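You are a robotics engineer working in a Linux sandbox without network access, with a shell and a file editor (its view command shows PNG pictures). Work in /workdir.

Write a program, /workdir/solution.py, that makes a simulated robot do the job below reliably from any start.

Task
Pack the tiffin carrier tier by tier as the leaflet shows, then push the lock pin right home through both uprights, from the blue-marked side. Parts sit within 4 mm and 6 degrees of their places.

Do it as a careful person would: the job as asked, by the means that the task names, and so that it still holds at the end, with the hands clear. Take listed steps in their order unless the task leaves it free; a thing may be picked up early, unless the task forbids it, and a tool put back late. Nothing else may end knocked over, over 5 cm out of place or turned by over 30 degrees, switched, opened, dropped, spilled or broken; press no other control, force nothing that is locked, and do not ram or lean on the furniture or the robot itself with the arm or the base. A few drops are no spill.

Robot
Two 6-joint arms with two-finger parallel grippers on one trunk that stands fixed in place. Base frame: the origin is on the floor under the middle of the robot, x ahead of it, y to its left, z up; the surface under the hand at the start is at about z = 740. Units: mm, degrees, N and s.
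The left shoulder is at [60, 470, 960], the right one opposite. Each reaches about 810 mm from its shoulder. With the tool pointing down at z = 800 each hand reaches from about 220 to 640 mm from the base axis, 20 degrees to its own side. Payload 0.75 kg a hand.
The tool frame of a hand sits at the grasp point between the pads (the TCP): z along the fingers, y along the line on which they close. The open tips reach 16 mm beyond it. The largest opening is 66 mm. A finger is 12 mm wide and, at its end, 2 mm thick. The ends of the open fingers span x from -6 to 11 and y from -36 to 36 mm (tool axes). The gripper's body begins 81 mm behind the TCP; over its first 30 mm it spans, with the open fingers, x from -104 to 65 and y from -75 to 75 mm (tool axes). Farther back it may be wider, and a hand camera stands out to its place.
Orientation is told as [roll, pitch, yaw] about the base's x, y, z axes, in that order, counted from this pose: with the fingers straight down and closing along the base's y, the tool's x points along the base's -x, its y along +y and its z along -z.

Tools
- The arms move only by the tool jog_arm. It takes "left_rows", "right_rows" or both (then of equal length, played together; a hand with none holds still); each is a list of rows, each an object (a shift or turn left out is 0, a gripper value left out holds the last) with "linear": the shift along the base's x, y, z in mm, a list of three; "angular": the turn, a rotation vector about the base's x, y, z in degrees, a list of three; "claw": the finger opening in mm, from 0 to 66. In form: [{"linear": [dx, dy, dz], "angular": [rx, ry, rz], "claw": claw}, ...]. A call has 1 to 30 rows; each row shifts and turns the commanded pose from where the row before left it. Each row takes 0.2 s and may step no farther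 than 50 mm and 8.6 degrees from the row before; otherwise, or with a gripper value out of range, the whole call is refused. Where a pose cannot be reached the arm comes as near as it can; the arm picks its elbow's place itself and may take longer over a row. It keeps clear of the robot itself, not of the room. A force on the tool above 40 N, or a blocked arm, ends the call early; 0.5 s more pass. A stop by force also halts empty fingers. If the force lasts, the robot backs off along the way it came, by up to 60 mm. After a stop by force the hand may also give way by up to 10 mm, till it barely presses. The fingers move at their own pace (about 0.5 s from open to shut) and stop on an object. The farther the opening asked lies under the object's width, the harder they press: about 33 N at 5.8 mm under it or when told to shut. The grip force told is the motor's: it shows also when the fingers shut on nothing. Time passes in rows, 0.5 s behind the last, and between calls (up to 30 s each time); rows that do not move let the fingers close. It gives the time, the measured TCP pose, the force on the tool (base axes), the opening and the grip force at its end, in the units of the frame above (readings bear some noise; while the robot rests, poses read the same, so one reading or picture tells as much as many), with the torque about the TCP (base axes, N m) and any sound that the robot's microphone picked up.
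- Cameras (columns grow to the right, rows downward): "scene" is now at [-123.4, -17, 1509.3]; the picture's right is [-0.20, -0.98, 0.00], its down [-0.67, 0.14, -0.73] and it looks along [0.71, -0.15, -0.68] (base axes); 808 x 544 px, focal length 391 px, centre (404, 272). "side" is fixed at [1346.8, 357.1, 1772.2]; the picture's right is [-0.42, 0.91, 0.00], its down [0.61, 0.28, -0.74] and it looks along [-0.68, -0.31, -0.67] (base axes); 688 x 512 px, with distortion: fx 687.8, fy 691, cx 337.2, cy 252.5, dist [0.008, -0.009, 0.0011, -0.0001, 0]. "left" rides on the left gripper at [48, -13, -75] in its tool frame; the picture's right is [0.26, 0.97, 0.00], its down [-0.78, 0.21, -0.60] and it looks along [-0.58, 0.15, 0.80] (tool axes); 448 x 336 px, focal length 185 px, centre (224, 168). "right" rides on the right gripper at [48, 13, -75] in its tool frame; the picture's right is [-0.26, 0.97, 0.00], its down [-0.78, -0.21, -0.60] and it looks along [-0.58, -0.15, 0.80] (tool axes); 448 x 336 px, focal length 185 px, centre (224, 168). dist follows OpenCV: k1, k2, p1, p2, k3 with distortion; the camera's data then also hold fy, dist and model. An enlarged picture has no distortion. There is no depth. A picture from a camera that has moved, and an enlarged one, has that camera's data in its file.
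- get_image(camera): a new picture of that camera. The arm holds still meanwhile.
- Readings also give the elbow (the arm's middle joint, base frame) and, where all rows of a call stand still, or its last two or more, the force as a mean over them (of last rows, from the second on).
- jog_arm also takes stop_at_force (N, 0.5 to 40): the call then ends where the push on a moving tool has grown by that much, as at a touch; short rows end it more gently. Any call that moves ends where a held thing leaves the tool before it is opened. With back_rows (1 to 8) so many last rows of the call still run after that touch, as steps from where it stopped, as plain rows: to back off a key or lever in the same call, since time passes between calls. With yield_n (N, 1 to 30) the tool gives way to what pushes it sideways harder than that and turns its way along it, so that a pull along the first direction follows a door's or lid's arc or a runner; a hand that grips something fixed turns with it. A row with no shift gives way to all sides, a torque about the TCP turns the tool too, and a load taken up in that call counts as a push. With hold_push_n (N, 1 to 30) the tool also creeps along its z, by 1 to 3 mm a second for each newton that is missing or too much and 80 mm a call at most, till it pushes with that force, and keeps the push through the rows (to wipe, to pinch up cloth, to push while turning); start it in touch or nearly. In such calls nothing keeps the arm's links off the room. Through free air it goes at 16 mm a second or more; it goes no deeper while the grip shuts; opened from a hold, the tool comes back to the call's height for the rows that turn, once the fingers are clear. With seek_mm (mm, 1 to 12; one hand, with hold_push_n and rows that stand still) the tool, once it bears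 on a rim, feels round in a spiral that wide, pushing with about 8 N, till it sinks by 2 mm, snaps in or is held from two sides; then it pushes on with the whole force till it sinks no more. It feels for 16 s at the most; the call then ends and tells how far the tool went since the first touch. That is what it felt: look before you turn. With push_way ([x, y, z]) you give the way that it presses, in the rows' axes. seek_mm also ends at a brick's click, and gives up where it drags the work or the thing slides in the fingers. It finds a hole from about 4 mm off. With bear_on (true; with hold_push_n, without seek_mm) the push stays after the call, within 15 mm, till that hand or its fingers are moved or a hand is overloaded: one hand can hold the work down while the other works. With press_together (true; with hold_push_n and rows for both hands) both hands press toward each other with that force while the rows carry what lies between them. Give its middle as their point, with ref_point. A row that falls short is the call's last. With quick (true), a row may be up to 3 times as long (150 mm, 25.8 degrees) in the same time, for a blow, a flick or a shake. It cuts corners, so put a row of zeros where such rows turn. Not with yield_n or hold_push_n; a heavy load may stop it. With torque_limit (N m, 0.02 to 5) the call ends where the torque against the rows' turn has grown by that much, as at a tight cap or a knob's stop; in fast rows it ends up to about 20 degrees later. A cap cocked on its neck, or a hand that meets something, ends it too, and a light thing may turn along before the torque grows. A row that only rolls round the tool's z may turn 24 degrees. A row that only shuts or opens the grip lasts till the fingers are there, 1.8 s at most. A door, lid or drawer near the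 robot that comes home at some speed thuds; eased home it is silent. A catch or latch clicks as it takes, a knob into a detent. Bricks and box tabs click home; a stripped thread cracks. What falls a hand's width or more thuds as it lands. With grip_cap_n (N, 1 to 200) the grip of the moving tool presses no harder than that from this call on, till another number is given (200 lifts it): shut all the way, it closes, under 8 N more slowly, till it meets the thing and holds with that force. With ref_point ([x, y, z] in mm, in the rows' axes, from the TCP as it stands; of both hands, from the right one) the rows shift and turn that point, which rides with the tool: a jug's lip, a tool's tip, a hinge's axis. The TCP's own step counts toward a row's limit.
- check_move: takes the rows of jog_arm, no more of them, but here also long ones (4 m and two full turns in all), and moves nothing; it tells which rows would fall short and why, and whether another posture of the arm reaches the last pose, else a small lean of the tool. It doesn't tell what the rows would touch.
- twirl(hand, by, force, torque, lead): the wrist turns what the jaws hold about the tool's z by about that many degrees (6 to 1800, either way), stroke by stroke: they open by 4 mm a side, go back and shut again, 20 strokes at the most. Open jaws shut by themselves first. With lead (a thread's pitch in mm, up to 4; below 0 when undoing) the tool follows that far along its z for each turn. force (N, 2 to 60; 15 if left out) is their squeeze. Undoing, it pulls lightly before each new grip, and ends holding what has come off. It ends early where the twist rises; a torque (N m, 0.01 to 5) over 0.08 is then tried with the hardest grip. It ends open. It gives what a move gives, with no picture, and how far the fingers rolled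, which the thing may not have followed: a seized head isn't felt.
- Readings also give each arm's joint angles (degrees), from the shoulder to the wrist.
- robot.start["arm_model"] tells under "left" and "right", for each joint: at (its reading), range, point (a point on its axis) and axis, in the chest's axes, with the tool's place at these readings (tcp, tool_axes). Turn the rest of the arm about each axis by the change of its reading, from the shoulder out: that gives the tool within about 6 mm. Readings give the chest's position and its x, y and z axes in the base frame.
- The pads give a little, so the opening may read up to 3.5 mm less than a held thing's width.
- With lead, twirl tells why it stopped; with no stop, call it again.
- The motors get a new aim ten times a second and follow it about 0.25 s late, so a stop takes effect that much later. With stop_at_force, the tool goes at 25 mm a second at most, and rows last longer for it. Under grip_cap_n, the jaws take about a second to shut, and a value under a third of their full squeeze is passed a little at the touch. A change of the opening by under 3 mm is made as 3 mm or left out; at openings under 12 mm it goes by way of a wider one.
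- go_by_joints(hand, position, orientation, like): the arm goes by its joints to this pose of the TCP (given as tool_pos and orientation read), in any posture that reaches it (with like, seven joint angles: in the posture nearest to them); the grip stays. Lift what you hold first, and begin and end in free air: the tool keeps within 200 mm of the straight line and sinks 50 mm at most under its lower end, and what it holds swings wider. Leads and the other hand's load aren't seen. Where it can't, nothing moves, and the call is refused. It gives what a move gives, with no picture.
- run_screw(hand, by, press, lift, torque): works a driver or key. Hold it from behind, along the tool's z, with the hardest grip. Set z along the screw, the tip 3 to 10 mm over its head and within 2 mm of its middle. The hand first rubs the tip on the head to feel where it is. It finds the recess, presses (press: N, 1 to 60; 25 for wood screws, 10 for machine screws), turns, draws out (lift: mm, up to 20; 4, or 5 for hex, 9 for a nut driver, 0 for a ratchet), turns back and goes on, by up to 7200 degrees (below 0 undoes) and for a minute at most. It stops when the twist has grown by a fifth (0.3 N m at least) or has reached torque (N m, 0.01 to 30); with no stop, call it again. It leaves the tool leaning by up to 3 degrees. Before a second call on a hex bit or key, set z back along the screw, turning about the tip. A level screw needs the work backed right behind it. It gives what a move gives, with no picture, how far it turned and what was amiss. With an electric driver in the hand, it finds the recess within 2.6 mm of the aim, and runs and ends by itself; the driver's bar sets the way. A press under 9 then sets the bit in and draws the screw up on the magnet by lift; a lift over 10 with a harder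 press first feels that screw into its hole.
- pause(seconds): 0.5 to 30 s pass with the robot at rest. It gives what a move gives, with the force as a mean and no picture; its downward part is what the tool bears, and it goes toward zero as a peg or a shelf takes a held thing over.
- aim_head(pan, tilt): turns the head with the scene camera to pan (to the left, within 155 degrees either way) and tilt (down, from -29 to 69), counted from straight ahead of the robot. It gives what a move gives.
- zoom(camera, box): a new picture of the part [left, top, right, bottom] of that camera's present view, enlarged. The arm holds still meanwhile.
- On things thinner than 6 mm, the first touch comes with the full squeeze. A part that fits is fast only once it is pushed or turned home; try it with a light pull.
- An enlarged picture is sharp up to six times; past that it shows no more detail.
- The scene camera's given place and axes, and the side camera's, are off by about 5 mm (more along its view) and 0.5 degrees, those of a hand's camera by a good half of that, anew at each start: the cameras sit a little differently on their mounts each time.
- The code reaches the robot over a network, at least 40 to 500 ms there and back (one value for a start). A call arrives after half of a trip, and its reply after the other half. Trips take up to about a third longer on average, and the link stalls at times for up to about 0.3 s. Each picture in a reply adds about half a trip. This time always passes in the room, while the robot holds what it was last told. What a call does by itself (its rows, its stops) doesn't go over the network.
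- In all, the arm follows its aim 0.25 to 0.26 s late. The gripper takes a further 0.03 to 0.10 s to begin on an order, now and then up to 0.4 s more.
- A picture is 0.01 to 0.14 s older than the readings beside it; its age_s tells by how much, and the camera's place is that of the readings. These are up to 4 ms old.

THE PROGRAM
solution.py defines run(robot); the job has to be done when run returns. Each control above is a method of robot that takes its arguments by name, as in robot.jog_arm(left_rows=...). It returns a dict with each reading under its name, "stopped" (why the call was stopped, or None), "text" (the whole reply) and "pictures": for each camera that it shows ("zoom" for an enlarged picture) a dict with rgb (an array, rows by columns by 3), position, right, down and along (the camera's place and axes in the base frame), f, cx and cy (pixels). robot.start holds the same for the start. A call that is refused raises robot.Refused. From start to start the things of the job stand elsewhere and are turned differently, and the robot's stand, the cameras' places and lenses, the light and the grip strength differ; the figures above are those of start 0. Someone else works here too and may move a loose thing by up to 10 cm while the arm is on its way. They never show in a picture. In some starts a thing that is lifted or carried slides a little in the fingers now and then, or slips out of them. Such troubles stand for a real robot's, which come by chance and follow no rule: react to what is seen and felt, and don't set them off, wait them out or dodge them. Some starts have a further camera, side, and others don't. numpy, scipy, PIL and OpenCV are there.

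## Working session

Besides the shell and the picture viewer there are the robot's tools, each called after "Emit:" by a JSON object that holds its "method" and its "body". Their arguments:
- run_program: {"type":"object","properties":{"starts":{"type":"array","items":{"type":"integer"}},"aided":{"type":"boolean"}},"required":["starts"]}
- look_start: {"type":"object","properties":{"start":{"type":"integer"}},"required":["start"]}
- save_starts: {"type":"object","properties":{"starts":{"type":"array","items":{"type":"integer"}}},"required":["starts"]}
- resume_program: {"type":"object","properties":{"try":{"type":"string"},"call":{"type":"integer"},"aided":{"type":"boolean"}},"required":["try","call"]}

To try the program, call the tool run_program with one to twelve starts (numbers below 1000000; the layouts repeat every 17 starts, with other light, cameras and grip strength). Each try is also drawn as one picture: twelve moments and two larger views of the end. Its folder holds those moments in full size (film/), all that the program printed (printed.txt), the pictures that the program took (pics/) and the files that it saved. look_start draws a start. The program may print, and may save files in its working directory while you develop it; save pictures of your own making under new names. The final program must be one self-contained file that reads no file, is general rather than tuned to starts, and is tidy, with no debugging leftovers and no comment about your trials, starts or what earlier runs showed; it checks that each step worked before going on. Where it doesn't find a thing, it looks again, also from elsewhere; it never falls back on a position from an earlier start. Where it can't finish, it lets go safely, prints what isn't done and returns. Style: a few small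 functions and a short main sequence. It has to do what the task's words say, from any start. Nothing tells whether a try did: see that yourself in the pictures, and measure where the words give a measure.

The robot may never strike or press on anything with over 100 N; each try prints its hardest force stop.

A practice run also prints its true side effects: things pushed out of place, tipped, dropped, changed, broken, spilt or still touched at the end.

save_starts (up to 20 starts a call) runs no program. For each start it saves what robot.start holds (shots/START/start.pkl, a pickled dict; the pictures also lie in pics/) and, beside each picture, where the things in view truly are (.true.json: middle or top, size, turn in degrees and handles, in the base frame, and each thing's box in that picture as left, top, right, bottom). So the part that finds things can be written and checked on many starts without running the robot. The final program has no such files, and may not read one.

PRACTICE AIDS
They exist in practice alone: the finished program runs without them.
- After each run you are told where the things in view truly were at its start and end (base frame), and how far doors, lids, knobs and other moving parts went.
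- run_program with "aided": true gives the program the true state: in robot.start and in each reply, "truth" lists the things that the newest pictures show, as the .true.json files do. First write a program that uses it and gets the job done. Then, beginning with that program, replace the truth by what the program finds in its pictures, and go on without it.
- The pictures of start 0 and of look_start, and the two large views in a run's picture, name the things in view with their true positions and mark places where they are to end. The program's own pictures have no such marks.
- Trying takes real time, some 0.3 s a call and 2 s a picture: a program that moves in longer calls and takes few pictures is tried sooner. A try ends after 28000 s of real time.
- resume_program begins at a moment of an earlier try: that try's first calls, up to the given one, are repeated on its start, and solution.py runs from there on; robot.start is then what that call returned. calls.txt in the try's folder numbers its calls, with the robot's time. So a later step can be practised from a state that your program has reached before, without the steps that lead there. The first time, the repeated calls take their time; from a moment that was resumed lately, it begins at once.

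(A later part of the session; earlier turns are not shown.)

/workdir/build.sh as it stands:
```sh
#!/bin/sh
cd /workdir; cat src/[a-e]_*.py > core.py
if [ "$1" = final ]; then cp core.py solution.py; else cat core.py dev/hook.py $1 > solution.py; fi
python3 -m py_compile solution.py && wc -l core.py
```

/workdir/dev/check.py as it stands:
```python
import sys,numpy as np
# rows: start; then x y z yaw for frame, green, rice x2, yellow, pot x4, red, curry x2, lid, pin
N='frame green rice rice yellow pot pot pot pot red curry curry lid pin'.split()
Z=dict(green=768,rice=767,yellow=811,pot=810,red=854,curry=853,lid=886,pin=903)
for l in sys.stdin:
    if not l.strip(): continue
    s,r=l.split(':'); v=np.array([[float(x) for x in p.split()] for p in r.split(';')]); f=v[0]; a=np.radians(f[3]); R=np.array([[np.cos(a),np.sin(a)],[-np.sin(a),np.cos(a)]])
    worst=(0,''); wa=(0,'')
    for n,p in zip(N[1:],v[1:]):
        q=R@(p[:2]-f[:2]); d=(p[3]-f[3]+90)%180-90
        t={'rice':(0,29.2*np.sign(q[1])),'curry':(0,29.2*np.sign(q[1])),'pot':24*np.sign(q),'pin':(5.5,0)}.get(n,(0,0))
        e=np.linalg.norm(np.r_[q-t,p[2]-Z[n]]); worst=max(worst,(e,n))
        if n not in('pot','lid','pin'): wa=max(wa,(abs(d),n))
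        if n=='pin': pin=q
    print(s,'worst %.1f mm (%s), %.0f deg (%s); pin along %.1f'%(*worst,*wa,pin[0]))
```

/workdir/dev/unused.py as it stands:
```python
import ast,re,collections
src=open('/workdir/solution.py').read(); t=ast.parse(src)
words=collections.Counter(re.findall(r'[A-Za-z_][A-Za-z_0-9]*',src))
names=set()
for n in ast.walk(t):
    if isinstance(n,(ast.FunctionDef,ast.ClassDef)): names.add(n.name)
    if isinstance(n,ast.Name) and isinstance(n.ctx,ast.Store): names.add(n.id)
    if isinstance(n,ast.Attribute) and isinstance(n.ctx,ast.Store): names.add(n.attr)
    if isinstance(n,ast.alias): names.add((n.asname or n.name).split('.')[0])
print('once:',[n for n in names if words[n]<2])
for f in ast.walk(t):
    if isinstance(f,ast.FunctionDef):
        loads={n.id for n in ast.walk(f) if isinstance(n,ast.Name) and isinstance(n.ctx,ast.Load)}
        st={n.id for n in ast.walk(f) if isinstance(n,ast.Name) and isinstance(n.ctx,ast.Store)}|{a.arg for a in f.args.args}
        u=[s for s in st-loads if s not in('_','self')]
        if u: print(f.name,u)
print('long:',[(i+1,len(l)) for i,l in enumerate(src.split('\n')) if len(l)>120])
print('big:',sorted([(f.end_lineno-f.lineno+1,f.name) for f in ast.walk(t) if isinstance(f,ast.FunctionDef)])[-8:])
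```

```bash
cd /workdir && cat src/e_task.py | sed -n '420,$p'
```

```text
        if marks and not any(seen) and (thing is part or False in seen):
            raise Trouble('the %s is not where it was expected' % thing.kind.name)
    return any(seen)


def line_up(cell, arm, part, seat, distance, tolerance):
    """Bring the held part to a point on its way in, looking until it is there or is seen to push the carrier.

    Tells whether it came near enough. A pin that is held back has missed a hole and is not pushed on.
    """
    start = seat.holder.pose() @ seat.place
    for look in range(5):
        goal = tool_for(arm, part, seat, distance)
        points = apply(inv(arm.pose()) @ part.pose(), part.shape.corners[::7])
        way = position(seat_pose(seat, part, 1)) - position(seat_pose(seat, part))
        miss = arm.miss(goal, points, way)
        if miss < 1.3 * tolerance or look == 4 or np.isinf(arm.strain(goal, reserve=0.1)):
            return miss < 3 * tolerance
        if part.kind is PIN:
            arm.move(goal, step=2.5)
            if pin_gap(cell, part) > distance + 4.5:
                return False
        arm.settle(goal, tolerance, points, way, step=2.5 if part.kind is PIN else 6)
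        watch(cell, arm, part, seat, 0.3)
        if apart(seat.holder.pose() @ seat.place, start) > 4.5:
            return False


def seated(part, seat, sideways, along):
    off = twist(seat_pose(seat, part), part.pose()) * part.kind.freedom
    if part.kind is PIN:
        return abs(off[0]) < 0.6 * along and norm(off[1:3]) < 4 and norm(off[3:]) < 2.5
    return norm(off[:2]) < sideways and abs(off[2]) < along and norm(off[3:5]) < along and abs(off[5]) < 4.5


def bedded(part, seat):
    """The part's pose, laid flat on its seat."""
    return seat_pose(seat, part) @ level(inv(seat_pose(seat, part)) @ part.pose(), 0)


def go_home(cell, arm, part, seat):
    """Go the last stretch, with another go if the part sticks. The pin is pushed; the others are eased in.

    Tells whether the part hangs so close over its seat that it will sink flat onto it.
    """
    for goes_left in (2, 1, 0):
        line_up(cell, arm, part, seat, seat.pauses[-1], 1.2)
        arm.move(tool_for(arm, part, seat, -4 if part.kind is PIN else 2), step=2.5, free=part.kind is not PIN)
        watch(cell, arm, part, seat, 1)
        if seated(part, seat, sideways=6, along=3.5 if part.kind is PIN and goes_left else 8):
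            return part.kind is not PIN and line_up(cell, arm, part, seat, 2.5, 1.0)
        arm.move(tool_for(arm, part, seat, seat.pauses[-1]), step=4, free=False)
    raise Trouble('the %s does not go home' % part.kind.name)


def let_go(cell, arm, part):
    """Open as wide as there is room, and lift the hand off the part."""
    points = obstacles(cell, part)
    openings = [min(part.held_width + spare, 66) for spare in (18, 14, 10, 7)]
    arm.claw(next((wide for wide in openings if clearance(arm, arm.pose(), wide, points) > 2.5), openings[-1]))
    clear = backed_off(arm.pose(), 45) if part.fallen else pose(z=45) @ arm.pose()
    if part.kind is FRAME or part.fallen and lean(part.pose()) < FALLEN_LEAN:
        part.set(level(part.pose(), TABLE), (6 if part.fallen else 2.5) * FLAT)
    else:
        part.set(part.pose(), 2.5)
    part.moves += 1
    arm.move(clear, step=5, free=False)


def set_down(cell, arm, part, seat, blind=False):
    """Stand the held part on the table; if blind, whether or not it is seen on the way."""
    cell.stale = True
    travel(cell, arm, arm.within_reach(tool_for(arm, part, seat, seat.pauses[0]), 0.7))
    for distance in (seat.pauses[1], seat.pauses[1] / 2, -2.5):
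        if not watch(cell, arm, part, seat, 1.5) and not blind:
            raise Trouble('the %s has moved in the hand' % part.kind.name)
        arm.move(tool_for(arm, part, seat, distance), step=4, free=distance > 0)
    let_go(cell, arm, part)
    watch(cell, arm, part, seat, 1)


def bring_in(cell, arm, part, seat):
    """Carry the held part to the carrier and lead it most of the way in."""
    def entry(higher):
        return arm.within_reach(pose(z=higher) @ tool_for(arm, part, seat, seat.pauses[0]), 0.7)

    travel(cell, arm, entry(30 if part.kind is PIN else 0))
    check_hold(cell, part)
    watch(cell, arm, part, seat, 0.5)
    arm.settle(entry(0), 3)
    for distance in seat.pauses[1:-1]:
        if not line_up(cell, arm, part, seat, distance, 1 if part.kind is PIN and distance in PIN_BEFORE_HOLES else 2):
            raise Trouble('the %s cannot be lined up' % part.kind.name)


def put_in(cell, arm, part, seat):
    """Pack the held part. It counts as packed once it is seen in its seat with the hand off it."""
    if pin_gap(cell, part) > PIN_THROUGH:
        bring_in(cell, arm, part, seat)
    sinks_flat = go_home(cell, arm, part, seat)
    let_go(cell, arm, part)
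    if sinks_flat:
        part.set(bedded(part, seat), 2.5 * FLAT)
    watch(cell, arm, part, seat, 0.7)
    if not seated(part, seat, sideways=min(2.1 + 0.3 * part.moves, 3.2), along=3.5):
        raise Trouble('the %s is not seated' % part.kind.name)
    part.set(part.pose() if part.kind is PIN else bedded(part, seat), 0.8 * FLAT, seat.holder)


def unload(cell, part):
    """Free the hand without a drop: on a free spot of the table, else where the part came from."""
    arm = part.holder
    if arm.opening < 1:
        return part.lose()
    plan = cell.view and out_of_way(cell, [part], cell.frame.pose())
    if plan:
        return set_down(cell, arm, part, plan.seat, blind=True)
    cell.stale = True
    travel(cell, arm, pose(z=LIFT) @ arm.origin)
    arm.move(arm.origin, step=4, free=False)
    let_go(cell, arm, part)


# ------------------------------------------------------------------- the task

def regroup(cell):
    """Make sure of what is in the hand, take the arms aside and look over the table."""
    if cell.held():
        try:
            check_hold(cell, cell.held())
        except Trouble:
            unload(cell, cell.held())
    for arm in cell.arms:
        park(cell, arm)
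    cell.survey()


def lookouts(cell, arm):
    """Take a free hand from one place above its half of the table to the next."""
    for x, y in ((300, 430), (400, 160), (450, 430), (300, 130)):
        lookout = pose(x, y * arm.side, TABLE + 290, rz=-20 * arm.side) @ DOWN
        travel(cell, arm, arm.within_reach(lookout, 0.7), opening=60)
        yield arm.camera


def orient(cell, arm):
    """Learn afresh how far off an arm is, from parts that it sees at two places."""
    arm.unlearn()
    arm.oriented, cell.stale, places = True, True, 0
    for _ in lookouts(cell, arm):
        places += cell.register(arm) > 0
        if places == 2:
            break


def search_for(cell, kind):
    """Look closely for missing parts: with the head, then with the free hands from above the table."""
    if cell.find_all(cell.head, cell.head.overview(), kind, thorough=True):
        return
    for arm in [arm for arm in cell.arms[::-1] if not cell.held(arm)]:
        found = any(cell.find_all(camera, camera.overview(), kind, thorough=True) for camera in lookouts(cell, arm))
        park(cell, arm)
        if found:
            return
    raise Stuck('a %s is nowhere to be seen' % kind.name)


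def step(cell, kind):
    """Take or put one part, on the way to having one more of this kind packed."""
    if cell.stale:
        regroup(cell)
    for arm in cell.arms:
        if not arm.oriented and not cell.held():
            return orient(cell, arm)
    for needed in filter(cell.missing, (FRAME, kind)):
        search_for(cell, needed)
    plan = next_plan(cell, kind)
    if not plan:
        if cell.held():
            unload(cell, cell.held())
        else:
            cell.forget(cell.loose(kind)[0], refuted=True)
        raise Trouble('there is no way to pack the %s' % kind.name)
    if not plan.part.holder:
        take(cell, plan.arm, plan.part, plan.grip)
    else:
        (put_in if plan.seat.holder else set_down)(cell, plan.arm, plan.part, plan.seat)


def pack(cell, kind):
    """Pack all parts of a kind, looking anew after any trouble."""
    patience = 6 + 2 * kind.count
    for _ in range(50):
        try:
            step(cell, kind)
        except (Trouble, cell.robot.Refused) as trouble:
            print('Looking again:', trouble)
            cell.stale, patience = True, patience - 1
        if len(cell.packed(kind)) == kind.count:
            return
        if not patience:
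            break
    raise Stuck('packing the %s did not work out' % kind.name)


def stand_clear(cell):
    """Set down what is still in a hand and take both arms aside."""
    for _ in range(3):
        try:
            if cell.held():
                unload(cell, cell.held())
            for arm in cell.arms:
                park(cell, arm)
            return
        except (Trouble, cell.robot.Refused) as trouble:
            print('While standing clear:', trouble)


def report(cell):
    undone = [kind.name for kind in LEAFLET if len(cell.packed(kind)) < kind.count]
    if undone:
        print('Not packed:', ', '.join(undone))
    elif False in cell.look(cell.head, cell.frame, *cell.packed(LID, PIN)):
        print('The carrier was packed and locked, but does not look so at the end.')
    else:
        print('The carrier is packed and locked.')


def run(robot):
    cell = Cell(robot)
    try:
        for kind in LEAFLET:
            pack(cell, kind)
    except Stuck as reason:
        print('Giving up:', reason)
    finally:
        stand_clear(cell)
        report(cell)
```

```bash
cd /workdir && grep -n -B25 -A12 "cannot be lined up" runs/047_start182/log.txt | cut -c1-220 | head -80
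```

```text
1261-698 1200 PLAN ('0.1', 'lock pin', 'right', 'lean 0', 24, array([ 365.7, -247.4,  784.6]), array([324.7, -39.7, 904.2]), '75', 'in') cpu 0
1262-698 1200 PUT_IN lock pin
1263-698 1200   tight 16
1264-698 1200   tight 8
1265-698 1200   tight 7
1266-699 1204  move right 12 to [ 277.9 -212.   947.4] miss [-0.9 -1.8  0.1] [0.1 0.3 0. ] q [ 50.   1. 112.  -2.  69. -26.] F [6.1, 5.4, -1.5] o 22.7
1267-700 1204    right/lock pin True sc 0.84 n 132 d [ 0.1 -0.2 -0.2 -0.   0.   0.1] err [ 1.4  1.2 -0.1] h-66.9 l0.3/91
1268-701 1204    right/frame True sc 0.80 n 197 d [ 0.1  0.1 -0.6  0.  -0.3  0.1] err [0.2 2.  0.5] h0.1 l0.1/0
1269-701 1204    right/red tier True sc 0.68 n 67 d [-0.  -0.5  0.3  0.2 -0.1  0.3] err [ 0.2  2.  -0. ] h0.1 l0.1/0
1270-701 1204    right/lock pin True sc 0.78 n 132 d [ 0.1 -0.  -0.2 -0.  -0.  -0. ] err [ 1.5  0.8 -0.7] h-66.0 l0.1/91
1271-702 1204    scene/frame True sc 0.75 n 240 d [ 0.1  0.6 -0.8  0.2  0.1 -0.2] err [0.1 1.8 0.5] h0.1 l0.1/0
1272-702 1204    scene/red tier True sc 0.82 n 129 d [ 0.6 -1.3  2.7  0.8 -0.2 -0.2] err [ 0.2  1.8 -0. ] h0.0 l0.1/0
1273-702 1204    scene/lock pin True sc 0.78 n 105 d [ 0.4  1.1  2.7  0.   0.9 -0.1] err [ 1.7  1.7 -1. ] h-66.0 l0.7/91
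1274-703 1208  move right 6 to [ 278.8 -210.3  916.3] miss [-0.1  0.4 -1. ] [ 0.2 -0.  -0. ] q [ 50.   3. 115.  -2.  63. -26.] F [1.1, 1.6, 2.5] o 22.7
1275-703 1208 LINE_UP lock pin 160 1
1276-704 1210  move right 9 to [ 283.7 -195.3  917.1] miss [ 0.6  0.  -0.2] [-0.1  0.3 -0.1] q [ 51.   6. 111.  -2.  64. -25.] F [-4.1, -7.9, -1.8] o 22.7
1277-705 1212  move right 1 to [ 283.2 -194.7  917.3] miss [ 0.1  0.6 -0. ] [-0.  -0.2 -0.1] q [ 51.   5. 112.  -1.  64. -25.] F [6.3, 6.3, -1.6] o 22.7
1278-706 1212    right/frame True sc 0.77 n 208 d [-0.5  0.4 -1.   0.1 -0.2 -0.1] err [0.2 1.8 0.5] h0.0 l0.1/0
1279-706 1212    right/red tier True sc 0.77 n 81 d [ 0.5 -0.4  0.4  0.   0.   0.2] err [ 0.2  1.8 -0. ] h0.1 l0.1/0
1280-706 1212    right/lock pin True sc 0.80 n 132 d [ 0.1  0.  -0.3  0.  -0.4 -0. ] err [ 1.6  1.6 -1.5] h-91.8 l0.4/90
1281-707 1212    scene/frame True sc 0.74 n 240 d [ 0.   0.4 -0.7  0.2  0.1 -0.1] err [0.2 1.7 0.5] h0.1 l0.0/0
1282-707 1212    scene/red tier True sc 0.80 n 130 d [ 0.5 -1.2  2.4  0.9 -0.2 -0.2] err [ 0.2  1.8 -0. ] h0.0 l0.0/0
1283-707 1212    scene/lock pin True sc 0.76 n 103 d [ 0.4  2.1  3.6  0.   0.9 -0.4] err [ 1.7  1.5 -1.5] h-91.8 l0.1/90
1284-707 1212 LINE_UP lock pin 147 2
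1285-708 1215  move right 7 to [ 287.7 -188.5  915.8] miss [ 1.4 -5.7 -1.5] [-0.   0.9  0.4] q [ 52.   7. 109.  -2.  65. -24.] F [-7.4, -13.8, -1.6] o 22.7
1286:708 1215 PRINT Looking again: the lock pin cannot be lined up
1287-708 1215 REGROUP
1288-709 1215    right/lock pin True sc 0.85 n 128 d [ 0.   0.1  0.   0.  -3.1  0.3] err [ 1.4  1.5 -1.7] h-113.1 l1.1/89
1289-709 1215 PARK
1290-709 1215 PARK
1291-710 1218  move right 6 to [ 278.8 -208.2  918.8] miss [-0.2  2.4  1.4] [ 0.1 -0.3 -0.2] q [ 51.   3. 114.  -2.  64. -25.] F [5.4, 7.1, -1.2] o 22.7
1292-710 1218   tight 8
1293-710 1218   tight 8
1294-711 1220  move right 8 to [ 368.  -246.2  891.3] miss [2.8 2.8 1.2] [ 0.5 -0.4  0.1] q [ 36.  12. 108.  -2.  61. -55.] F [-7.0, -3.7, 0.3] o 22.7
1295-712 1220    scene/frame True sc 0.71 0.53 n 243 d [-3.9  1.6 -0.5  0.2  0.1  1. ] err [0.3 2.1 0.5] h0.1 l0.0/0
1296-713 1220 SURVEY missing [] fences 1866
1297-713 1220   choose lock pin 1 ('0.1', 'lock pin', 'right', 'lean 2', 24, array([ 368.2, -245.2,  878.3]), array([328.2, -36.9, 904.2]), '76', 'in') 
1298-713 1220 PLAN ('0.1', 'lock pin', 'right', 'lean 2', 24, array([ 368.2, -245.2,  878.3]), array([328.2, -36.9, 904.2]), '76', 'in') cpu 0
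```

```bash
cd /workdir && ./build.sh final && python3 dev/unused.py; cp solution.py bak/solution_048.py; grep -n -i -E "truth|pickle|open\(|debug|trial|start [0-9]|runs/" solution.py; awk 'length>120' solution.py | wc -l; sed -n 1,40p solution.py
```

```text
1842 core.py
once: ['run', '__getitem__']
long: []
big: [(19, 'tier_shape'), (20, 'find'), (20, 'packing_plan'), (20, 'step'), (21, 'frame_plan'), (21, 'line_up'), (21, 'pick'), (22, 'sweep')]
0
"""Pack the tiffin carrier tier by tier and lock it with its pin.

Parts are found by colour and measured by fitting their edges in the pictures.
One Kalman filter holds their poses together with the errors of the arms and
cameras, so every close look also corrects the reach. Units: mm and degrees.
"""
from collections import namedtuple
from functools import lru_cache
from itertools import product

import cv2
import numpy as np
from numpy.lib.stride_tricks import sliding_window_view
from numpy.linalg import inv, norm, solve
from scipy.spatial import ConvexHull
from scipy.spatial.transform import Rotation

TABLE, TRUNK_X, FALLEN_LEAN = 740.0, 60.0, 55.0
DOWN = np.diag([-1.0, 1.0, -1.0, 1.0])


class Trouble(Exception):
    """A step did not work out, but may after a new look."""


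class Stuck(Exception):
    """The job cannot be finished."""


# ---------------------------------------------------------------------- poses

def poses(twists):
    """4x4 poses from rows of a shift and a rotation vector."""
    twists = np.asarray(twists, float)
    out = np.zeros(twists.shape[:-1] + (4, 4))
    spin = Rotation.from_rotvec(np.radians(twists[..., 3:]).reshape(-1, 3))
    out[..., :3, :3] = spin.as_matrix().reshape(out[..., :3, :3].shape)
    out[..., :3, 3] = twists[..., :3]
    out[..., 3, 3] = 1
    return out
```

Emit:
{"method": "run_program", "body": {"starts": [166,167,168,169,170,171,172,174,176,177,178,179]}}

```text
start 166: the program ran to its end; ended at 1088 s after 647 calls; force stops 0; side effects: none; picture: runs/048_start166/film.png
truly, at the start (base frame, mm): tiffin frame middle [461.0, 28.0, 829.0], turned -63.0 degrees; green tier middle [352.0, 237.0, 773.0], turned 45.0 degrees; rice box middle [566.0, -240.0, 766.0], turned -160.0 degrees; rice box middle [589.0, -360.0, 764.0], turned 175.0 degrees; yellow tier middle [352.0, 383.0, 773.0], turned -45.0 degrees; chutney pot middle [245.0, -249.0, 757.0], turned -11.0 degrees; chutney pot middle [377.0, -234.0, 766.0], turned -90.0 degrees; chutney pot middle [394.0, -312.0, 766.0], turned -180.0 degrees; chutney pot middle [332.0, -140.0, 766.0], turned -22.0 degrees; red tier middle [498.0, 383.0, 773.0], turned 45.0 degrees; curry box middle [454.0, -201.0, 766.0], turned -90.0 degrees; curry box middle [454.0, -339.0, 766.0], turned -90.0 degrees; tiffin lid middle [498.0, 237.0, 762.0], turned -90.0 degrees; lock pin middle [313.0, -272.0, 761.0], turned 92.0 degrees; pot board middle [425.0, -270.0, 750.0], turned -90.0 degrees; tier board middle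 [425.0, 310.0, 744.0], turned -90.0 degrees
truly, at the end (base frame, mm): tiffin frame middle [328.0, -17.0, 829.0], turned -105.0 degrees; green tier middle [329.0, -18.0, 768.0], turned -105.0 degrees; rice box middle [357.0, -25.0, 767.0], turned -105.0 degrees; rice box middle [301.0, -10.0, 767.0], turned 74.0 degrees; yellow tier middle [329.0, -18.0, 811.0], turned -106.0 degrees; chutney pot middle [299.0, -35.0, 810.0], turned 33.0 degrees; chutney pot middle [358.0, -2.0, 810.0], turned -75.0 degrees; chutney pot middle [312.0, 11.0, 810.0], turned -106.0 degrees; chutney pot middle [345.0, -47.0, 810.0], turned -157.0 degrees; red tier middle [329.0, -18.0, 854.0], turned -105.0 degrees; curry box middle [300.0, -9.0, 853.0], turned 75.0 degrees; curry box middle [357.0, -26.0, 853.0], turned -105.0 degrees; tiffin lid middle [330.0, -17.0, 886.0], turned -135.0 degrees; lock pin middle [327.0, -23.0, 903.0], turned -131.0 degrees
The carrier is packed and locked.

start 167: the program ran to its end; ended at 1380 s after 811 calls; force stops 0; side effects: none; picture: runs/048_start167/film.png
truly, at the start (base frame, mm): tiffin frame middle [540.0, 52.0, 829.0], turned 91.0 degrees; green tier middle [399.0, 305.0, 773.0], turned 39.0 degrees; rice box middle [596.0, -146.0, 766.0], turned -90.0 degrees; rice box middle [597.0, -284.0, 766.0], turned -89.0 degrees; yellow tier middle [415.0, 450.0, 773.0], turned -51.0 degrees; chutney pot middle [328.0, 121.0, 757.0], turned -121.0 degrees; chutney pot middle [439.0, -180.0, 766.0], turned -89.0 degrees; chutney pot middle [439.0, -252.0, 766.0], turned -89.0 degrees; chutney pot middle [685.0, -284.0, 757.0], turned -174.0 degrees; red tier middle [560.0, 435.0, 773.0], turned 39.0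 degrees; curry box middle [516.0, -147.0, 766.0], turned -89.0 degrees; curry box middle [392.0, -425.0, 757.0], turned -146.0 degrees; tiffin lid middle [544.0, 289.0, 762.0], turned -96.0 degrees; lock pin middle [375.0, -219.0, 761.0], turned 93.0 degrees; pot board middle [487.0, -216.0, 750.0], turned -89.0 degrees; tier board middle [479.0, 370.0, 744.0], turned -96.0 degrees
truly, at the end (base frame, mm): tiffin frame middle [346.0, -10.0, 829.0], turned -105.0 degrees; green tier middle [346.0, -10.0, 768.0], turned -105.0 degrees; rice box middle [376.0, -18.0, 767.0], turned -104.0 degrees; rice box middle [318.0, -1.0, 767.0], turned 76.0 degrees; yellow tier middle [346.0, -11.0, 811.0], turned -105.0 degrees; chutney pot middle [315.0, -30.0, 810.0], turned 134.0 degrees; chutney pot middle [375.0, 6.0, 810.0], turned -89.0 degrees; chutney pot middle [363.0, -40.0, 810.0], turned 164.0 degrees; chutney pot middle [329.0, 18.0, 810.0], turned -69.0 degrees; red tier middle [346.0, -10.0, 854.0], turned -105.0 degrees; curry box middle [374.0, -18.0, 853.0], turned -105.0 degrees; curry box middle [317.0, -2.0, 853.0], turned 75.0 degrees; tiffin lid middle [345.0, -11.0, 886.0], turned -141.0 degrees; lock pin middle [344.0, -16.0, 903.0], turned -134.0 degrees
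Looking again: the left arm was stopped: stopped in row 4 (left hand): the held thing left the tool; the commanded pose is now the measured one
Looking again: the right arm was stopped: stopped in row 7 (right hand): the held thing left the tool; the commanded pose is now the measured one
Looking again: the curry box is not seated
The carrier is packed and locked.

start 168: the program ran to its end; ended at 1147 s after 668 calls; force stops 0; side effects: none; picture: runs/048_start168/film.png
truly, at the start (base frame, mm): tiffin frame middle [440.0, 72.0, 829.0], turned 88.0 degrees; green tier middle [333.0, 275.0, 773.0], turned 48.0 degrees; rice box middle [562.0, -82.0, 766.0], turned -173.0 degrees; rice box middle [554.0, -368.0, 765.0], turned 79.0 degrees; yellow tier middle [264.0, 469.0, 773.0], turned -83.0 degrees; chutney pot middle [358.0, -401.0, 757.0], turned 15.0 degrees; chutney pot middle [377.0, -184.0, 766.0], turned -90.0 degrees; chutney pot middle [377.0, -256.0, 766.0], turned -90.0 degrees; chutney pot middle [274.0, -350.0, 763.0], turned 86.0 degrees; red tier middle [470.0, 429.0, 773.0], turned 48.0 degrees; curry box middle [454.0, -151.0, 766.0], turned -90.0 degrees; curry box middle [454.0, -289.0, 766.0], turned -90.0 degrees; tiffin lid middle [479.0, 283.0, 762.0], turned -87.0 degrees; lock pin middle [313.0, -222.0, 761.0], turned 93.0 degrees; pot board middle [425.0, -220.0, 750.0], turned -90.0 degrees; tier board middle [402.0, 352.0, 744.0], turned -87.0 degrees
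truly, at the end (base frame, mm): tiffin frame middle [310.0, 2.0, 829.0], turned -106.0 degrees; green tier middle [310.0, 2.0, 768.0], turned -105.0 degrees; rice box middle [282.0, 9.0, 767.0], turned 74.0 degrees; rice box middle [338.0, -6.0, 767.0], turned -105.0 degrees; yellow tier middle [310.0, 1.0, 811.0], turned 74.0 degrees; chutney pot middle [294.0, 31.0, 810.0], turned 59.0 degrees; chutney pot middle [327.0, -28.0, 810.0], turned 149.0 degrees; chutney pot middle [341.0, 18.0, 810.0], turned -92.0 degrees; chutney pot middle [280.0, -15.0, 810.0], turned 120.0 degrees; red tier middle [311.0, 1.0, 854.0], turned -105.0 degrees; curry box middle [283.0, 9.0, 853.0], turned 74.0 degrees; curry box middle [339.0, -6.0, 853.0], turned -105.0 degrees; tiffin lid middle [310.0, 1.0, 886.0], turned -72.0 degrees; lock pin middle [309.0, -4.0, 903.0], turned -67.0 degrees
The carrier is packed and locked.

start 169: the program ran to its end; ended at 1267 s after 654 calls; force stops 0; side effects: none; picture: runs/048_start169/film.png
truly, at the start (base frame, mm): tiffin frame middle [475.0, -98.0, 829.0], turned 83.0 degrees; green tier middle [373.0, 143.0, 773.0], turned 41.0 degrees; rice box middle [559.0, -283.0, 766.0], turned -47.0 degrees; rice box middle [494.0, -418.0, 766.0], turned -161.0 degrees; yellow tier middle [382.0, 289.0, 773.0], turned -49.0 degrees; chutney pot middle [350.0, -21.0, 757.0], turned 34.0 degrees; chutney pot middle [366.0, -315.0, 766.0], turned -155.0 degrees; chutney pot middle [389.0, -413.0, 766.0], turned 12.0 degrees; chutney pot middle [720.0, -376.0, 757.0], turned 79.0 degrees; red tier middle [528.0, 279.0, 773.0], turned 41.0 degrees; curry box middle [454.0, -301.0, 766.0], turned -90.0 degrees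; curry box middle [609.0, -576.0, 757.0], turned -156.0 degrees; tiffin lid middle [519.0, 133.0, 762.0], turned -94.0 degrees; lock pin middle [313.0, -372.0, 761.0], turned 90.0 degrees; pot board middle [425.0, -370.0, 750.0], turned -90.0 degrees; tier board middle [450.0, 211.0, 744.0], turned -94.0 degrees
truly, at the end (base frame, mm): tiffin frame middle [302.0, -63.0, 829.0], turned -90.0 degrees; green tier middle [302.0, -63.0, 768.0], turned -89.0 degrees; rice box middle [273.0, -63.0, 767.0], turned 91.0 degrees; rice box middle [331.0, -62.0, 767.0], turned -89.0 degrees; yellow tier middle [302.0, -64.0, 811.0], turned -89.0 degrees; chutney pot middle [326.0, -38.0, 810.0], turned 35.0 degrees; chutney pot middle [326.0, -88.0, 810.0], turned 130.0 degrees; chutney pot middle [277.0, -40.0, 810.0], turned 147.0 degrees; chutney pot middle [278.0, -88.0, 810.0], turned -85.0 degrees; red tier middle [302.0, -63.0, 854.0], turned -89.0 degrees; curry box middle [332.0, -63.0, 853.0], turned -90.0 degrees; curry box middle [273.0, -63.0, 853.0], turned 91.0 degrees; tiffin lid middle [302.0, -64.0, 886.0], turned -108.0 degrees; lock pin middle [303.0, -69.0, 903.0], turned -118.0 degrees
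The carrier is packed and locked.

start 170: the program ran to its end; ended at 1304 s after 625 calls; force stops 0; side effects: none; picture: runs/048_start170/film.png
truly, at the start (base frame, mm): tiffin frame middle [528.0, -103.0, 829.0], turned -121.0 degrees; green tier middle [397.0, 119.0, 773.0], turned 47.0 degrees; rice box middle [398.0, -572.0, 757.0], turned -169.0 degrees; rice box middle [584.0, -439.0, 766.0], turned -90.0 degrees; yellow tier middle [392.0, 264.0, 773.0], turned -43.0 degrees; chutney pot middle [352.0, -58.0, 757.0], turned 2.0 degrees; chutney pot middle [429.0, -345.0, 766.0], turned 84.0 degrees; chutney pot middle [427.0, -406.0, 766.0], turned -90.0 degrees; chutney pot middle [354.0, -163.0, 757.0], turned -118.0 degrees; red tier middle [538.0, 269.0, 773.0], turned 47.0 degrees; curry box middle [548.0, -328.0, 766.0], turned 169.0 degrees; curry box middle [504.0, -439.0, 766.0], turned -90.0 degrees; tiffin lid middle [609.0, 77.0, 762.0], turned -172.0 degrees; lock pin middle [363.0, -372.0, 761.0], turned 93.0 degrees; tier board middle [468.0, 194.0, 744.0], turned -88.0 degrees; pot board middle [475.0, -370.0, 750.0], turned -90.0 degrees
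truly, at the end (base frame, mm): tiffin frame middle [356.0, -39.0, 829.0], turned -105.0 degrees; green tier middle [356.0, -37.0, 768.0], turned 76.0 degrees; rice box middle [328.0, -31.0, 767.0], turned 76.0 degrees; rice box middle [383.0, -45.0, 767.0], turned -104.0 degrees; yellow tier middle [356.0, -38.0, 811.0], turned -105.0 degrees; chutney pot middle [326.0, -55.0, 810.0], turned -13.0 degrees; chutney pot middle [387.0, -21.0, 810.0], turned 113.0 degrees; chutney pot middle [372.0, -67.0, 810.0], turned -165.0 degrees; chutney pot middle [339.0, -9.0, 810.0], turned -58.0 degrees; red tier middle [356.0, -39.0, 854.0], turned 75.0 degrees; curry box middle [327.0, -30.0, 853.0], turned 75.0 degrees; curry box middle [385.0, -47.0, 853.0], turned -105.0 degrees; tiffin lid middle [357.0, -39.0, 886.0], turned 174.0 degrees; lock pin middle [355.0, -44.0, 903.0], turned -128.0 degrees
The carrier is packed and locked.

start 171: the program ran to its end; ended at 1532 s after 856 calls; force stops 0; side effects: none; picture: runs/048_start171/film.png
truly, at the start (base frame, mm): tiffin frame middle [535.0, 14.0, 829.0], turned -37.0 degrees; green tier middle [461.0, 228.0, 773.0], turned 48.0 degrees; rice box middle [667.0, -165.0, 766.0], turned 72.0 degrees; rice box middle [675.0, -396.0, 764.0], turned -34.0 degrees; yellow tier middle [455.0, 373.0, 773.0], turned -42.0 degrees; chutney pot middle [525.0, -484.0, 757.0], turned -173.0 degrees; chutney pot middle [477.0, -234.0, 766.0], turned -90.0 degrees; chutney pot middle [477.0, -306.0, 766.0], turned -90.0 degrees; chutney pot middle [677.0, -289.0, 763.0], turned 92.0 degrees; red tier middle [600.0, 380.0, 773.0], turned 48.0 degrees; curry box middle [554.0, -201.0, 766.0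], turned -90.0 degrees; curry box middle [554.0, -339.0, 766.0], turned -90.0 degrees; tiffin lid middle [607.0, 234.0, 762.0], turned -87.0 degrees; lock pin middle [413.0, -272.0, 761.0], turned 91.0 degrees; pot board middle [525.0, -270.0, 750.0], turned -90.0 degrees
truly, at the end (base frame, mm): tiffin frame middle [404.0, -46.0, 829.0], turned -90.0 degrees; green tier middle [405.0, -46.0, 768.0], turned -90.0 degrees; rice box middle [435.0, -46.0, 767.0], turned -90.0 degrees; rice box middle [376.0, -45.0, 767.0], turned 90.0 degrees; yellow tier middle [405.0, -45.0, 811.0], turned -90.0 degrees; chutney pot middle [429.0, -68.0, 810.0], turned 124.0 degrees; chutney pot middle [430.0, -20.0, 810.0], turned -59.0 degrees; chutney pot middle [380.0, -21.0, 810.0], turned 0.0 degrees; chutney pot middle [381.0, -69.0, 810.0], turned 108.0 degrees; red tier middle [405.0, -45.0, 854.0], turned -90.0 degrees; curry box middle [434.0, -45.0, 853.0], turned -90.0 degrees; curry box middle [376.0, -45.0, 853.0], turned 90.0 degrees; tiffin lid middle [404.0, -46.0, 886.0], turned -118.0 degrees; lock pin middle [404.0, -51.0, 903.0], turned -112.0 degrees
Looking again: the chutney pot is not under the hand
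Looking again: the chutney pot is not seated
Looking again: the chutney pot is not seated
The carrier is packed and locked.

start 172: the program ran to its end; ended at 1167 s after 691 calls; force stops 0; side effects: none; picture: runs/048_start172/film.png
truly, at the start (base frame, mm): tiffin frame middle [487.0, -76.0, 829.0], turned -170.0 degrees; green tier middle [419.0, 157.0, 773.0], turned 161.0 degrees; rice box middle [580.0, -254.0, 766.0], turned -87.0 degrees; rice box middle [651.0, -510.0, 757.0], turned 26.0 degrees; yellow tier middle [397.0, 417.0, 770.0], turned 0.0 degrees; chutney pot middle [349.0, -90.0, 757.0], turned -45.0 degrees; chutney pot middle [425.0, -297.0, 766.0], turned -87.0 degrees; chutney pot middle [429.0, -368.0, 766.0], turned -87.0 degrees; chutney pot middle [623.0, -147.0, 757.0], turned 97.0 degrees; red tier middle [624.0, 279.0, 772.0], turned 173.0 degrees; curry box middle [500.0, -259.0, 766.0], turned -87.0 degrees; curry box middle [395.0, -506.0, 761.0], turned -155.0 degrees; tiffin lid middle [590.0, 140.0, 762.0], turned -90.0 degrees; lock pin middle [363.0, -338.0, 761.0], turned 95.0 degrees; tier board middle [471.0, 234.0, 744.0], turned -97.0 degrees; pot board middle [475.0, -330.0, 750.0], turned -87.0 degrees
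truly, at the end (base frame, mm): tiffin frame middle [361.0, -31.0, 829.0], turned -120.0 degrees; green tier middle [361.0, -32.0, 768.0], turned -120.0 degrees; rice box middle [388.0, -46.0, 767.0], turned -118.0 degrees; rice box middle [336.0, -16.0, 767.0], turned 59.0 degrees; yellow tier middle [361.0, -32.0, 811.0], turned -120.0 degrees; chutney pot middle [370.0, -65.0, 810.0], turned -135.0 degrees; chutney pot middle [394.0, -22.0, 810.0], turned -71.0 degrees; chutney pot middle [352.0, 1.0, 810.0], turned 3.0 degrees; chutney pot middle [328.0, -40.0, 810.0], turned -98.0 degrees; red tier middle [361.0, -31.0, 854.0], turned 60.0 degrees; curry box middle [336.0, -16.0, 853.0], turned 60.0 degrees; curry box middle [387.0, -47.0, 853.0], turned -120.0 degrees; tiffin lid middle [362.0, -32.0, 886.0], turned -120.0 degrees; lock pin middle [357.0, -36.0, 903.0], turned -166.0 degrees
Looking again: the curry box is not under the hand
The carrier is packed and locked.

start 174: the program ran to its end; ended at 1346 s after 742 calls; force stops 0; side effects: none; picture: runs/048_start174/film.png
truly, at the start (base frame, mm): tiffin frame middle [405.0, 74.0, 829.0], turned -103.0 degrees; green tier middle [304.0, 262.0, 772.0], turned -85.0 degrees; rice box middle [581.0, 95.0, 757.0], turned 94.0 degrees; rice box middle [531.0, -347.0, 761.0], turned -123.0 degrees; yellow tier middle [352.0, 483.0, 773.0], turned -45.0 degrees; chutney pot middle [283.0, 15.0, 757.0], turned -102.0 degrees; chutney pot middle [367.0, -111.0, 766.0], turned -137.0 degrees; chutney pot middle [399.0, -209.0, 766.0], turned 36.0 degrees; chutney pot middle [666.0, -265.0, 757.0], turned 12.0 degrees; red tier middle [498.0, 483.0, 773.0], turned 45.0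 degrees; curry box middle [454.0, -101.0, 766.0], turned -90.0 degrees; curry box middle [370.0, -391.0, 757.0], turned -166.0 degrees; tiffin lid middle [498.0, 337.0, 762.0], turned -90.0 degrees; lock pin middle [313.0, -172.0, 761.0], turned 92.0 degrees; pot board middle [425.0, -170.0, 750.0], turned -90.0 degrees; tier board middle [425.0, 410.0, 744.0], turned -90.0 degrees
truly, at the end (base frame, mm): tiffin frame middle [297.0, 41.0, 829.0], turned -105.0 degrees; green tier middle [298.0, 41.0, 768.0], turned -105.0 degrees; rice box middle [327.0, 33.0, 767.0], turned -105.0 degrees; rice box middle [269.0, 49.0, 767.0], turned 75.0 degrees; yellow tier middle [298.0, 40.0, 811.0], turned -105.0 degrees; chutney pot middle [315.0, 11.0, 810.0], turned -113.0 degrees; chutney pot middle [326.0, 58.0, 810.0], turned -137.0 degrees; chutney pot middle [281.0, 69.0, 810.0], turned 109.0 degrees; chutney pot middle [268.0, 23.0, 810.0], turned -79.0 degrees; red tier middle [298.0, 40.0, 854.0], turned -105.0 degrees; curry box middle [328.0, 32.0, 853.0], turned -105.0 degrees; curry box middle [269.0, 46.0, 853.0], turned 75.0 degrees; tiffin lid middle [298.0, 40.0, 886.0], turned -135.0 degrees; lock pin middle [296.0, 35.0, 903.0], turned -129.0 degrees
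Looking again: the right arm was stopped: stopped in row 6 (right hand): the held thing left the tool; the commanded pose is now the measured one
The carrier is packed and locked.

start 176: the program ran to its end; ended at 1365 s after 816 calls; force stops 0; side effects: none; picture: runs/048_start176/film.png
truly, at the start (base frame, mm): tiffin frame middle [512.0, 31.0, 829.0], turned 62.0 degrees; green tier middle [347.0, 286.0, 773.0], turned 42.0 degrees; rice box middle [534.0, -151.0, 766.0], turned -90.0 degrees; rice box middle [636.0, -326.0, 757.0], turned 0.0 degrees; yellow tier middle [355.0, 432.0, 773.0], turned -48.0 degrees; chutney pot middle [346.0, -70.0, 762.0], turned 166.0 degrees; chutney pot middle [377.0, -184.0, 766.0], turned -90.0 degrees; chutney pot middle [377.0, -256.0, 766.0], turned -90.0 degrees; chutney pot middle [403.0, -426.0, 757.0], turned 97.0 degrees; red tier middle [501.0, 423.0, 773.0], turned 42.0 degrees; curry box middle [454.0, -151.0, 766.0], turned -90.0 degrees; curry box middle [508.0, -393.0, 763.0], turned 84.0 degrees; tiffin lid middle [542.0, 215.0, 762.0], turned -107.0 degrees; lock pin middle [313.0, -222.0, 761.0], turned 93.0 degrees; pot board middle [425.0, -220.0, 750.0], turned -90.0 degrees; tier board middle [424.0, 354.0, 744.0], turned -93.0 degrees
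truly, at the end (base frame, mm): tiffin frame middle [300.0, 46.0, 829.0], turned -90.0 degrees; green tier middle [300.0, 46.0, 768.0], turned -90.0 degrees; rice box middle [272.0, 47.0, 767.0], turned 90.0 degrees; rice box middle [328.0, 46.0, 767.0], turned -90.0 degrees; yellow tier middle [300.0, 47.0, 811.0], turned -90.0 degrees; chutney pot middle [277.0, 22.0, 810.0], turned -81.0 degrees; chutney pot middle [325.0, 71.0, 810.0], turned -71.0 degrees; chutney pot middle [276.0, 71.0, 810.0], turned 1.0 degrees; chutney pot middle [324.0, 22.0, 810.0], turned -8.0 degrees; red tier middle [301.0, 47.0, 854.0], turned -90.0 degrees; curry box middle [330.0, 47.0, 853.0], turned -89.0 degrees; curry box middle [271.0, 46.0, 853.0], turned 90.0 degrees; tiffin lid middle [300.0, 46.0, 886.0], turned -122.0 degrees; lock pin middle [299.0, 40.0, 903.0], turned -119.0 degrees
Looking again: the left arm was stopped: stopped in row 9 (left hand): the held thing left the tool; the commanded pose is now the measured one
Looking again: the chutney pot is not seated
Looking again: the chutney pot is not seated
The carrier is packed and locked.

start 177: the program ran to its end; ended at 1258 s after 697 calls; force stops 0; side effects: none; picture: runs/048_start177/film.png
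truly, at the start (base frame, mm): tiffin frame middle [547.0, -54.0, 829.0], turned 81.0 degrees; green tier middle [402.0, 187.0, 773.0], turned 45.0 degrees; rice box middle [632.0, -288.0, 764.0], turned -4.0 degrees; rice box middle [597.0, -379.0, 766.0], turned -25.0 degrees; yellow tier middle [402.0, 333.0, 773.0], turned -45.0 degrees; chutney pot middle [602.0, -176.0, 764.0], turned -120.0 degrees; chutney pot middle [427.0, -284.0, 766.0], turned -90.0 degrees; chutney pot middle [471.0, -351.0, 766.0], turned -155.0 degrees; chutney pot middle [377.0, -503.0, 757.0], turned 81.0 degrees; red tier middle [548.0, 333.0, 773.0], turned 45.0 degrees; curry box middle [504.0, -251.0, 766.0], turned -90.0 degrees; curry box middle [493.0, -502.0, 762.0], turned -87.0 degrees; tiffin lid middle [548.0, 187.0, 762.0], turned -90.0 degrees; lock pin middle [363.0, -322.0, 761.0], turned 87.0 degrees; pot board middle [475.0, -320.0, 750.0], turned -90.0 degrees; tier board middle [475.0, 260.0, 744.0], turned -90.0 degrees
truly, at the end (base frame, mm): tiffin frame middle [348.0, -80.0, 829.0], turned -120.0 degrees; green tier middle [348.0, -80.0, 768.0], turned -121.0 degrees; rice box middle [323.0, -65.0, 767.0], turned 60.0 degrees; rice box middle [373.0, -94.0, 767.0], turned -121.0 degrees; yellow tier middle [348.0, -80.0, 811.0], turned -121.0 degrees; chutney pot middle [356.0, -113.0, 810.0], turned 137.0 degrees; chutney pot middle [340.0, -47.0, 810.0], turned -31.0 degrees; chutney pot middle [381.0, -72.0, 810.0], turned -155.0 degrees; chutney pot middle [315.0, -88.0, 810.0], turned -148.0 degrees; red tier middle [349.0, -80.0, 854.0], turned -120.0 degrees; curry box middle [323.0, -65.0, 853.0], turned 59.0 degrees; curry box middle [374.0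, -95.0, 853.0], turned -121.0 degrees; tiffin lid middle [349.0, -81.0, 886.0], turned -120.0 degrees; lock pin middle [346.0, -85.0, 903.0], turned -152.0 degrees
Looking again: the chutney pot is not seated
The carrier is packed and locked.

start 178: the program ran to its end; ended at 1424 s after 702 calls; force stops 0; side effects: none; picture: runs/048_start178/film.png
truly, at the start (base frame, mm): tiffin frame middle [552.0, 31.0, 829.0], turned 98.0 degrees; green tier middle [393.0, 276.0, 773.0], turned 47.0 degrees; rice box middle [379.0, 33.0, 757.0], turned 50.0 degrees; rice box middle [608.0, -312.0, 766.0], turned -56.0 degrees; yellow tier middle [387.0, 422.0, 773.0], turned -43.0 degrees; chutney pot middle [298.0, -249.0, 757.0], turned -2.0 degrees; chutney pot middle [427.0, -184.0, 766.0], turned -90.0 degrees; chutney pot middle [465.0, -261.0, 766.0], turned -62.0 degrees; chutney pot middle [421.0, -418.0, 757.0], turned 4.0 degrees; red tier middle [533.0, 429.0, 773.0], turned 47.0 degrees; curry box middle [504.0, -151.0, 766.0], turned -90.0 degrees; curry box middle [532.0, -424.0, 757.0], turned 167.0 degrees; tiffin lid middle [539.0, 282.0, 762.0], turned -88.0 degrees; lock pin middle [363.0, -222.0, 761.0], turned 91.0 degrees; tier board middle [463.0, 353.0, 744.0], turned -88.0 degrees; pot board middle [475.0, -220.0, 750.0], turned -90.0 degrees
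truly, at the end (base frame, mm): tiffin frame middle [353.0, -5.0, 829.0], turned -119.0 degrees; green tier middle [353.0, -6.0, 768.0], turned -119.0 degrees; rice box middle [328.0, 9.0, 767.0], turned 61.0 degrees; rice box middle [379.0, -20.0, 767.0], turned -118.0 degrees; yellow tier middle [352.0, -7.0, 811.0], turned -119.0 degrees; chutney pot middle [360.0, -39.0, 810.0], turned -166.0 degrees; chutney pot middle [344.0, 26.0, 810.0], turned -28.0 degrees; chutney pot middle [385.0, 4.0, 810.0], turned -62.0 degrees; chutney pot middle [320.0, -14.0, 810.0], turned -144.0 degrees; red tier middle [353.0, -6.0, 854.0], turned -119.0 degrees; curry box middle [328.0, 9.0, 853.0], turned 61.0 degrees; curry box middle [378.0, -20.0, 853.0], turned -119.0 degrees; tiffin lid middle [354.0, -5.0, 886.0], turned -132.0 degrees; lock pin middle [350.0, -10.0, 903.0], turned -175.0 degrees
The carrier is packed and locked.

start 179: the program ran to its end; ended at 1126 s after 637 calls; force stops 0; side effects: none; picture: runs/048_start179/film.png
truly, at the start (base frame, mm): tiffin frame middle [453.0, -14.0, 829.0], turned 13.0 degrees; green tier middle [351.0, 189.0, 773.0], turned 43.0 degrees; rice box middle [563.0, -181.0, 766.0], turned 141.0 degrees; rice box middle [537.0, -369.0, 766.0], turned -87.0 degrees; yellow tier middle [355.0, 335.0, 773.0], turned -47.0 degrees; chutney pot middle [697.0, -396.0, 757.0], turned 24.0 degrees; chutney pot middle [375.0, -272.0, 766.0], turned -87.0 degrees; chutney pot middle [378.0, -344.0, 766.0], turned -87.0 degrees; chutney pot middle [378.0, -205.0, 766.0], turned 65.0 degrees; red tier middle [501.0, 331.0, 773.0], turned 43.0 degrees; curry box middle [450.0, -235.0, 766.0], turned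 -87.0 degrees; curry box middle [330.0, -503.0, 757.0], turned -175.0 degrees; tiffin lid middle [497.0, 184.0, 762.0], turned -92.0 degrees; lock pin middle [312.0, -313.0, 761.0], turned 95.0 degrees; tier board middle [426.0, 260.0, 744.0], turned -92.0 degrees; pot board middle [424.0, -305.0, 750.0], turned -87.0 degrees
truly, at the end (base frame, mm): tiffin frame middle [305.0, -56.0, 829.0], turned -90.0 degrees; green tier middle [306.0, -56.0, 768.0], turned -90.0 degrees; rice box middle [276.0, -56.0, 767.0], turned 89.0 degrees; rice box middle [336.0, -56.0, 767.0], turned -89.0 degrees; yellow tier middle [306.0, -56.0, 811.0], turned -90.0 degrees; chutney pot middle [282.0, -79.0, 810.0], turned -111.0 degrees; chutney pot middle [330.0, -32.0, 810.0], turned -56.0 degrees; chutney pot middle [330.0, -80.0, 810.0], turned -162.0 degrees; chutney pot middle [282.0, -33.0, 810.0], turned 156.0 degrees; red tier middle [306.0, -56.0, 854.0], turned -90.0 degrees; curry box middle [334.0, -56.0, 853.0], turned -90.0 degrees; curry box middle [276.0, -56.0, 853.0], turned 90.0 degrees; tiffin lid middle [305.0, -56.0, 886.0], turned -122.0 degrees; lock pin middle [305.0, -62.0, 903.0], turned -117.0 degrees
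Looking again: the chutney pot is not under the hand
The carrier is packed and locked.
```

```bash
cd /workdir && python3 dev/check.py <<'EOF'
166:328 -17 829 -105;329 -18 768 -105;357 -25 767 -105;301 -10 767 74;329 -18 811 -106;299 -35 810 33;358 -2 810 -75;312 11 810 -106;345 -47 810 -157;329 -18 854 -105;300 -9 853 75;357 -26 853 -105;330 -17 886 -135;327 -23 903 -131
167:346 -10 829 -105;346 -10 768 -105;376 -18 767 -104;318 -1 767 76;346 -11 811 -105;315 -30 810 134;375 6 810 -89;363 -40 810 164;329 18 810 -69;346 -10 854 -105;374 -18 853 -105;317 -2 853 75;345 -11 886 -141;344 -16 903 -134
168:310 2 829 -106;310 2 768 -105;282 9 767 74;338 -6 767 -105;310 1 811 74;294 31 810 59;327 -28 810 149;341 18 810 -92;280 -15 810 120;311 1 854 -105;283 9 853 74;339 -6 853 -105;310 1 886 -72;309 -4 903 -67
169:302 -63 829 -90;302 -63 768 -89;273 -63 767 91;331 -62 767 -89;302 -64 811 -89;326 -38 810 35;326 -88 810 130;277 -40 810 147;278 -88 810 -85;302 -63 854 -89;332 -63 853 -90;273 -63 853 91;302 -64 886 -108;303 -69 903 -118
170:356 -39 829 -105;356 -37 768 76;328 -31 767 76;383 -45 767 -104;356 -38 811 -105;326 -55 810 -13;387 -21 810 113;372 -67 810 -165;339 -9 810 -58;356 -39 854 75;327 -30 853 75;385 -47 853 -105;357 -39 886 174;355 -44 903 -128
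171:404 -46 829 -90;405 -46 768 -90;435 -46 767 -90;376 -45 767 90;405 -45 811 -90;429 -68 810 124;430 -20 810 -59;380 -21 810 0;381 -69 810 108;405 -45 854 -90;434 -45 853 -90;376 -45 853 90;404 -46 886 -118;404 -51 903 -112
172:361 -31 829 -120;361 -32 768 -120;388 -46 767 -118;336 -16 767 59;361 -32 811 -120;370 -65 810 -135;394 -22 810 -71;352 1 810 3;328 -40 810 -98;361 -31 854 60;336 -16 853 60;387 -47 853 -120;362 -32 886 -120;357 -36 903 -166
174:297 41 829 -105;298 41 768 -105;327 33 767 -105;269 49 767 75;298 40 811 -105;315 11 810 -113;326 58 810 -137;281 69 810 109;268 23 810 -79;298 40 854 -105;328 32 853 -105;269 46 853 75;298 40 886 -135;296 35 903 -129
176:300 46 829 -90;300 46 768 -90;272 47 767 90;328 46 767 -90;300 47 811 -90;277 22 810 -81;325 71 810 -71;276 71 810 1;324 22 810 -8;301 47 854 -90;330 47 853 -89;271 46 853 90;300 46 886 -122;299 40 903 -119
177:348 -80 829 -120;348 -80 768 -121;323 -65 767 60;373 -94 767 -121;348 -80 811 -121;356 -113 810 137;340 -47 810 -31;381 -72 810 -155;315 -88 810 -148;349 -80 854 -120;323 -65 853 59;374 -95 853 -121;349 -81 886 -120;346 -85 903 -152
178:353 -5 829 -119;353 -6 768 -119;328 9 767 61;379 -20 767 -118;352 -7 811 -119;360 -39 810 -166;344 26 810 -28;385 4 810 -62;320 -14 810 -144;353 -6 854 -119;328 9 853 61;378 -20 853 -119;354 -5 886 -132;350 -10 903 -175
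179:305 -56 829 -90;306 -56 768 -90;276 -56 767 89;336 -56 767 -89;306 -56 811 -90;282 -79 810 -111;330 -32 810 -56;330 -80 810 -162;282 -33 810 156;306 -56 854 -90;334 -56 853 -90;276 -56 853 90;305 -56 886 -122;305 -62 903 -117
EOF
```

```text
166 worst 2.1 mm (pot), 1 deg (yellow); pin along 6.1
167 worst 3.4 mm (pot), 1 deg (rice); pin along 6.3
168 worst 1.5 mm (curry), 1 deg (rice); pin along 6.0
169 worst 1.4 mm (pot), 1 deg (yellow); pin along 6.0
170 worst 2.0 mm (green), 1 deg (rice); pin along 5.1
171 worst 2.8 mm (pot), 0 deg (yellow); pin along 5.0
172 worst 1.8 mm (rice), 2 deg (rice); pin along 6.3
174 worst 3.1 mm (curry), 0 deg (yellow); pin along 6.1
176 worst 1.6 mm (rice), 1 deg (curry); pin along 6.0
177 worst 1.4 mm (lid), 1 deg (yellow); pin along 5.3
178 worst 2.7 mm (pot), 1 deg (rice); pin along 5.8
179 worst 1.8 mm (rice), 1 deg (rice); pin along 6.0
```

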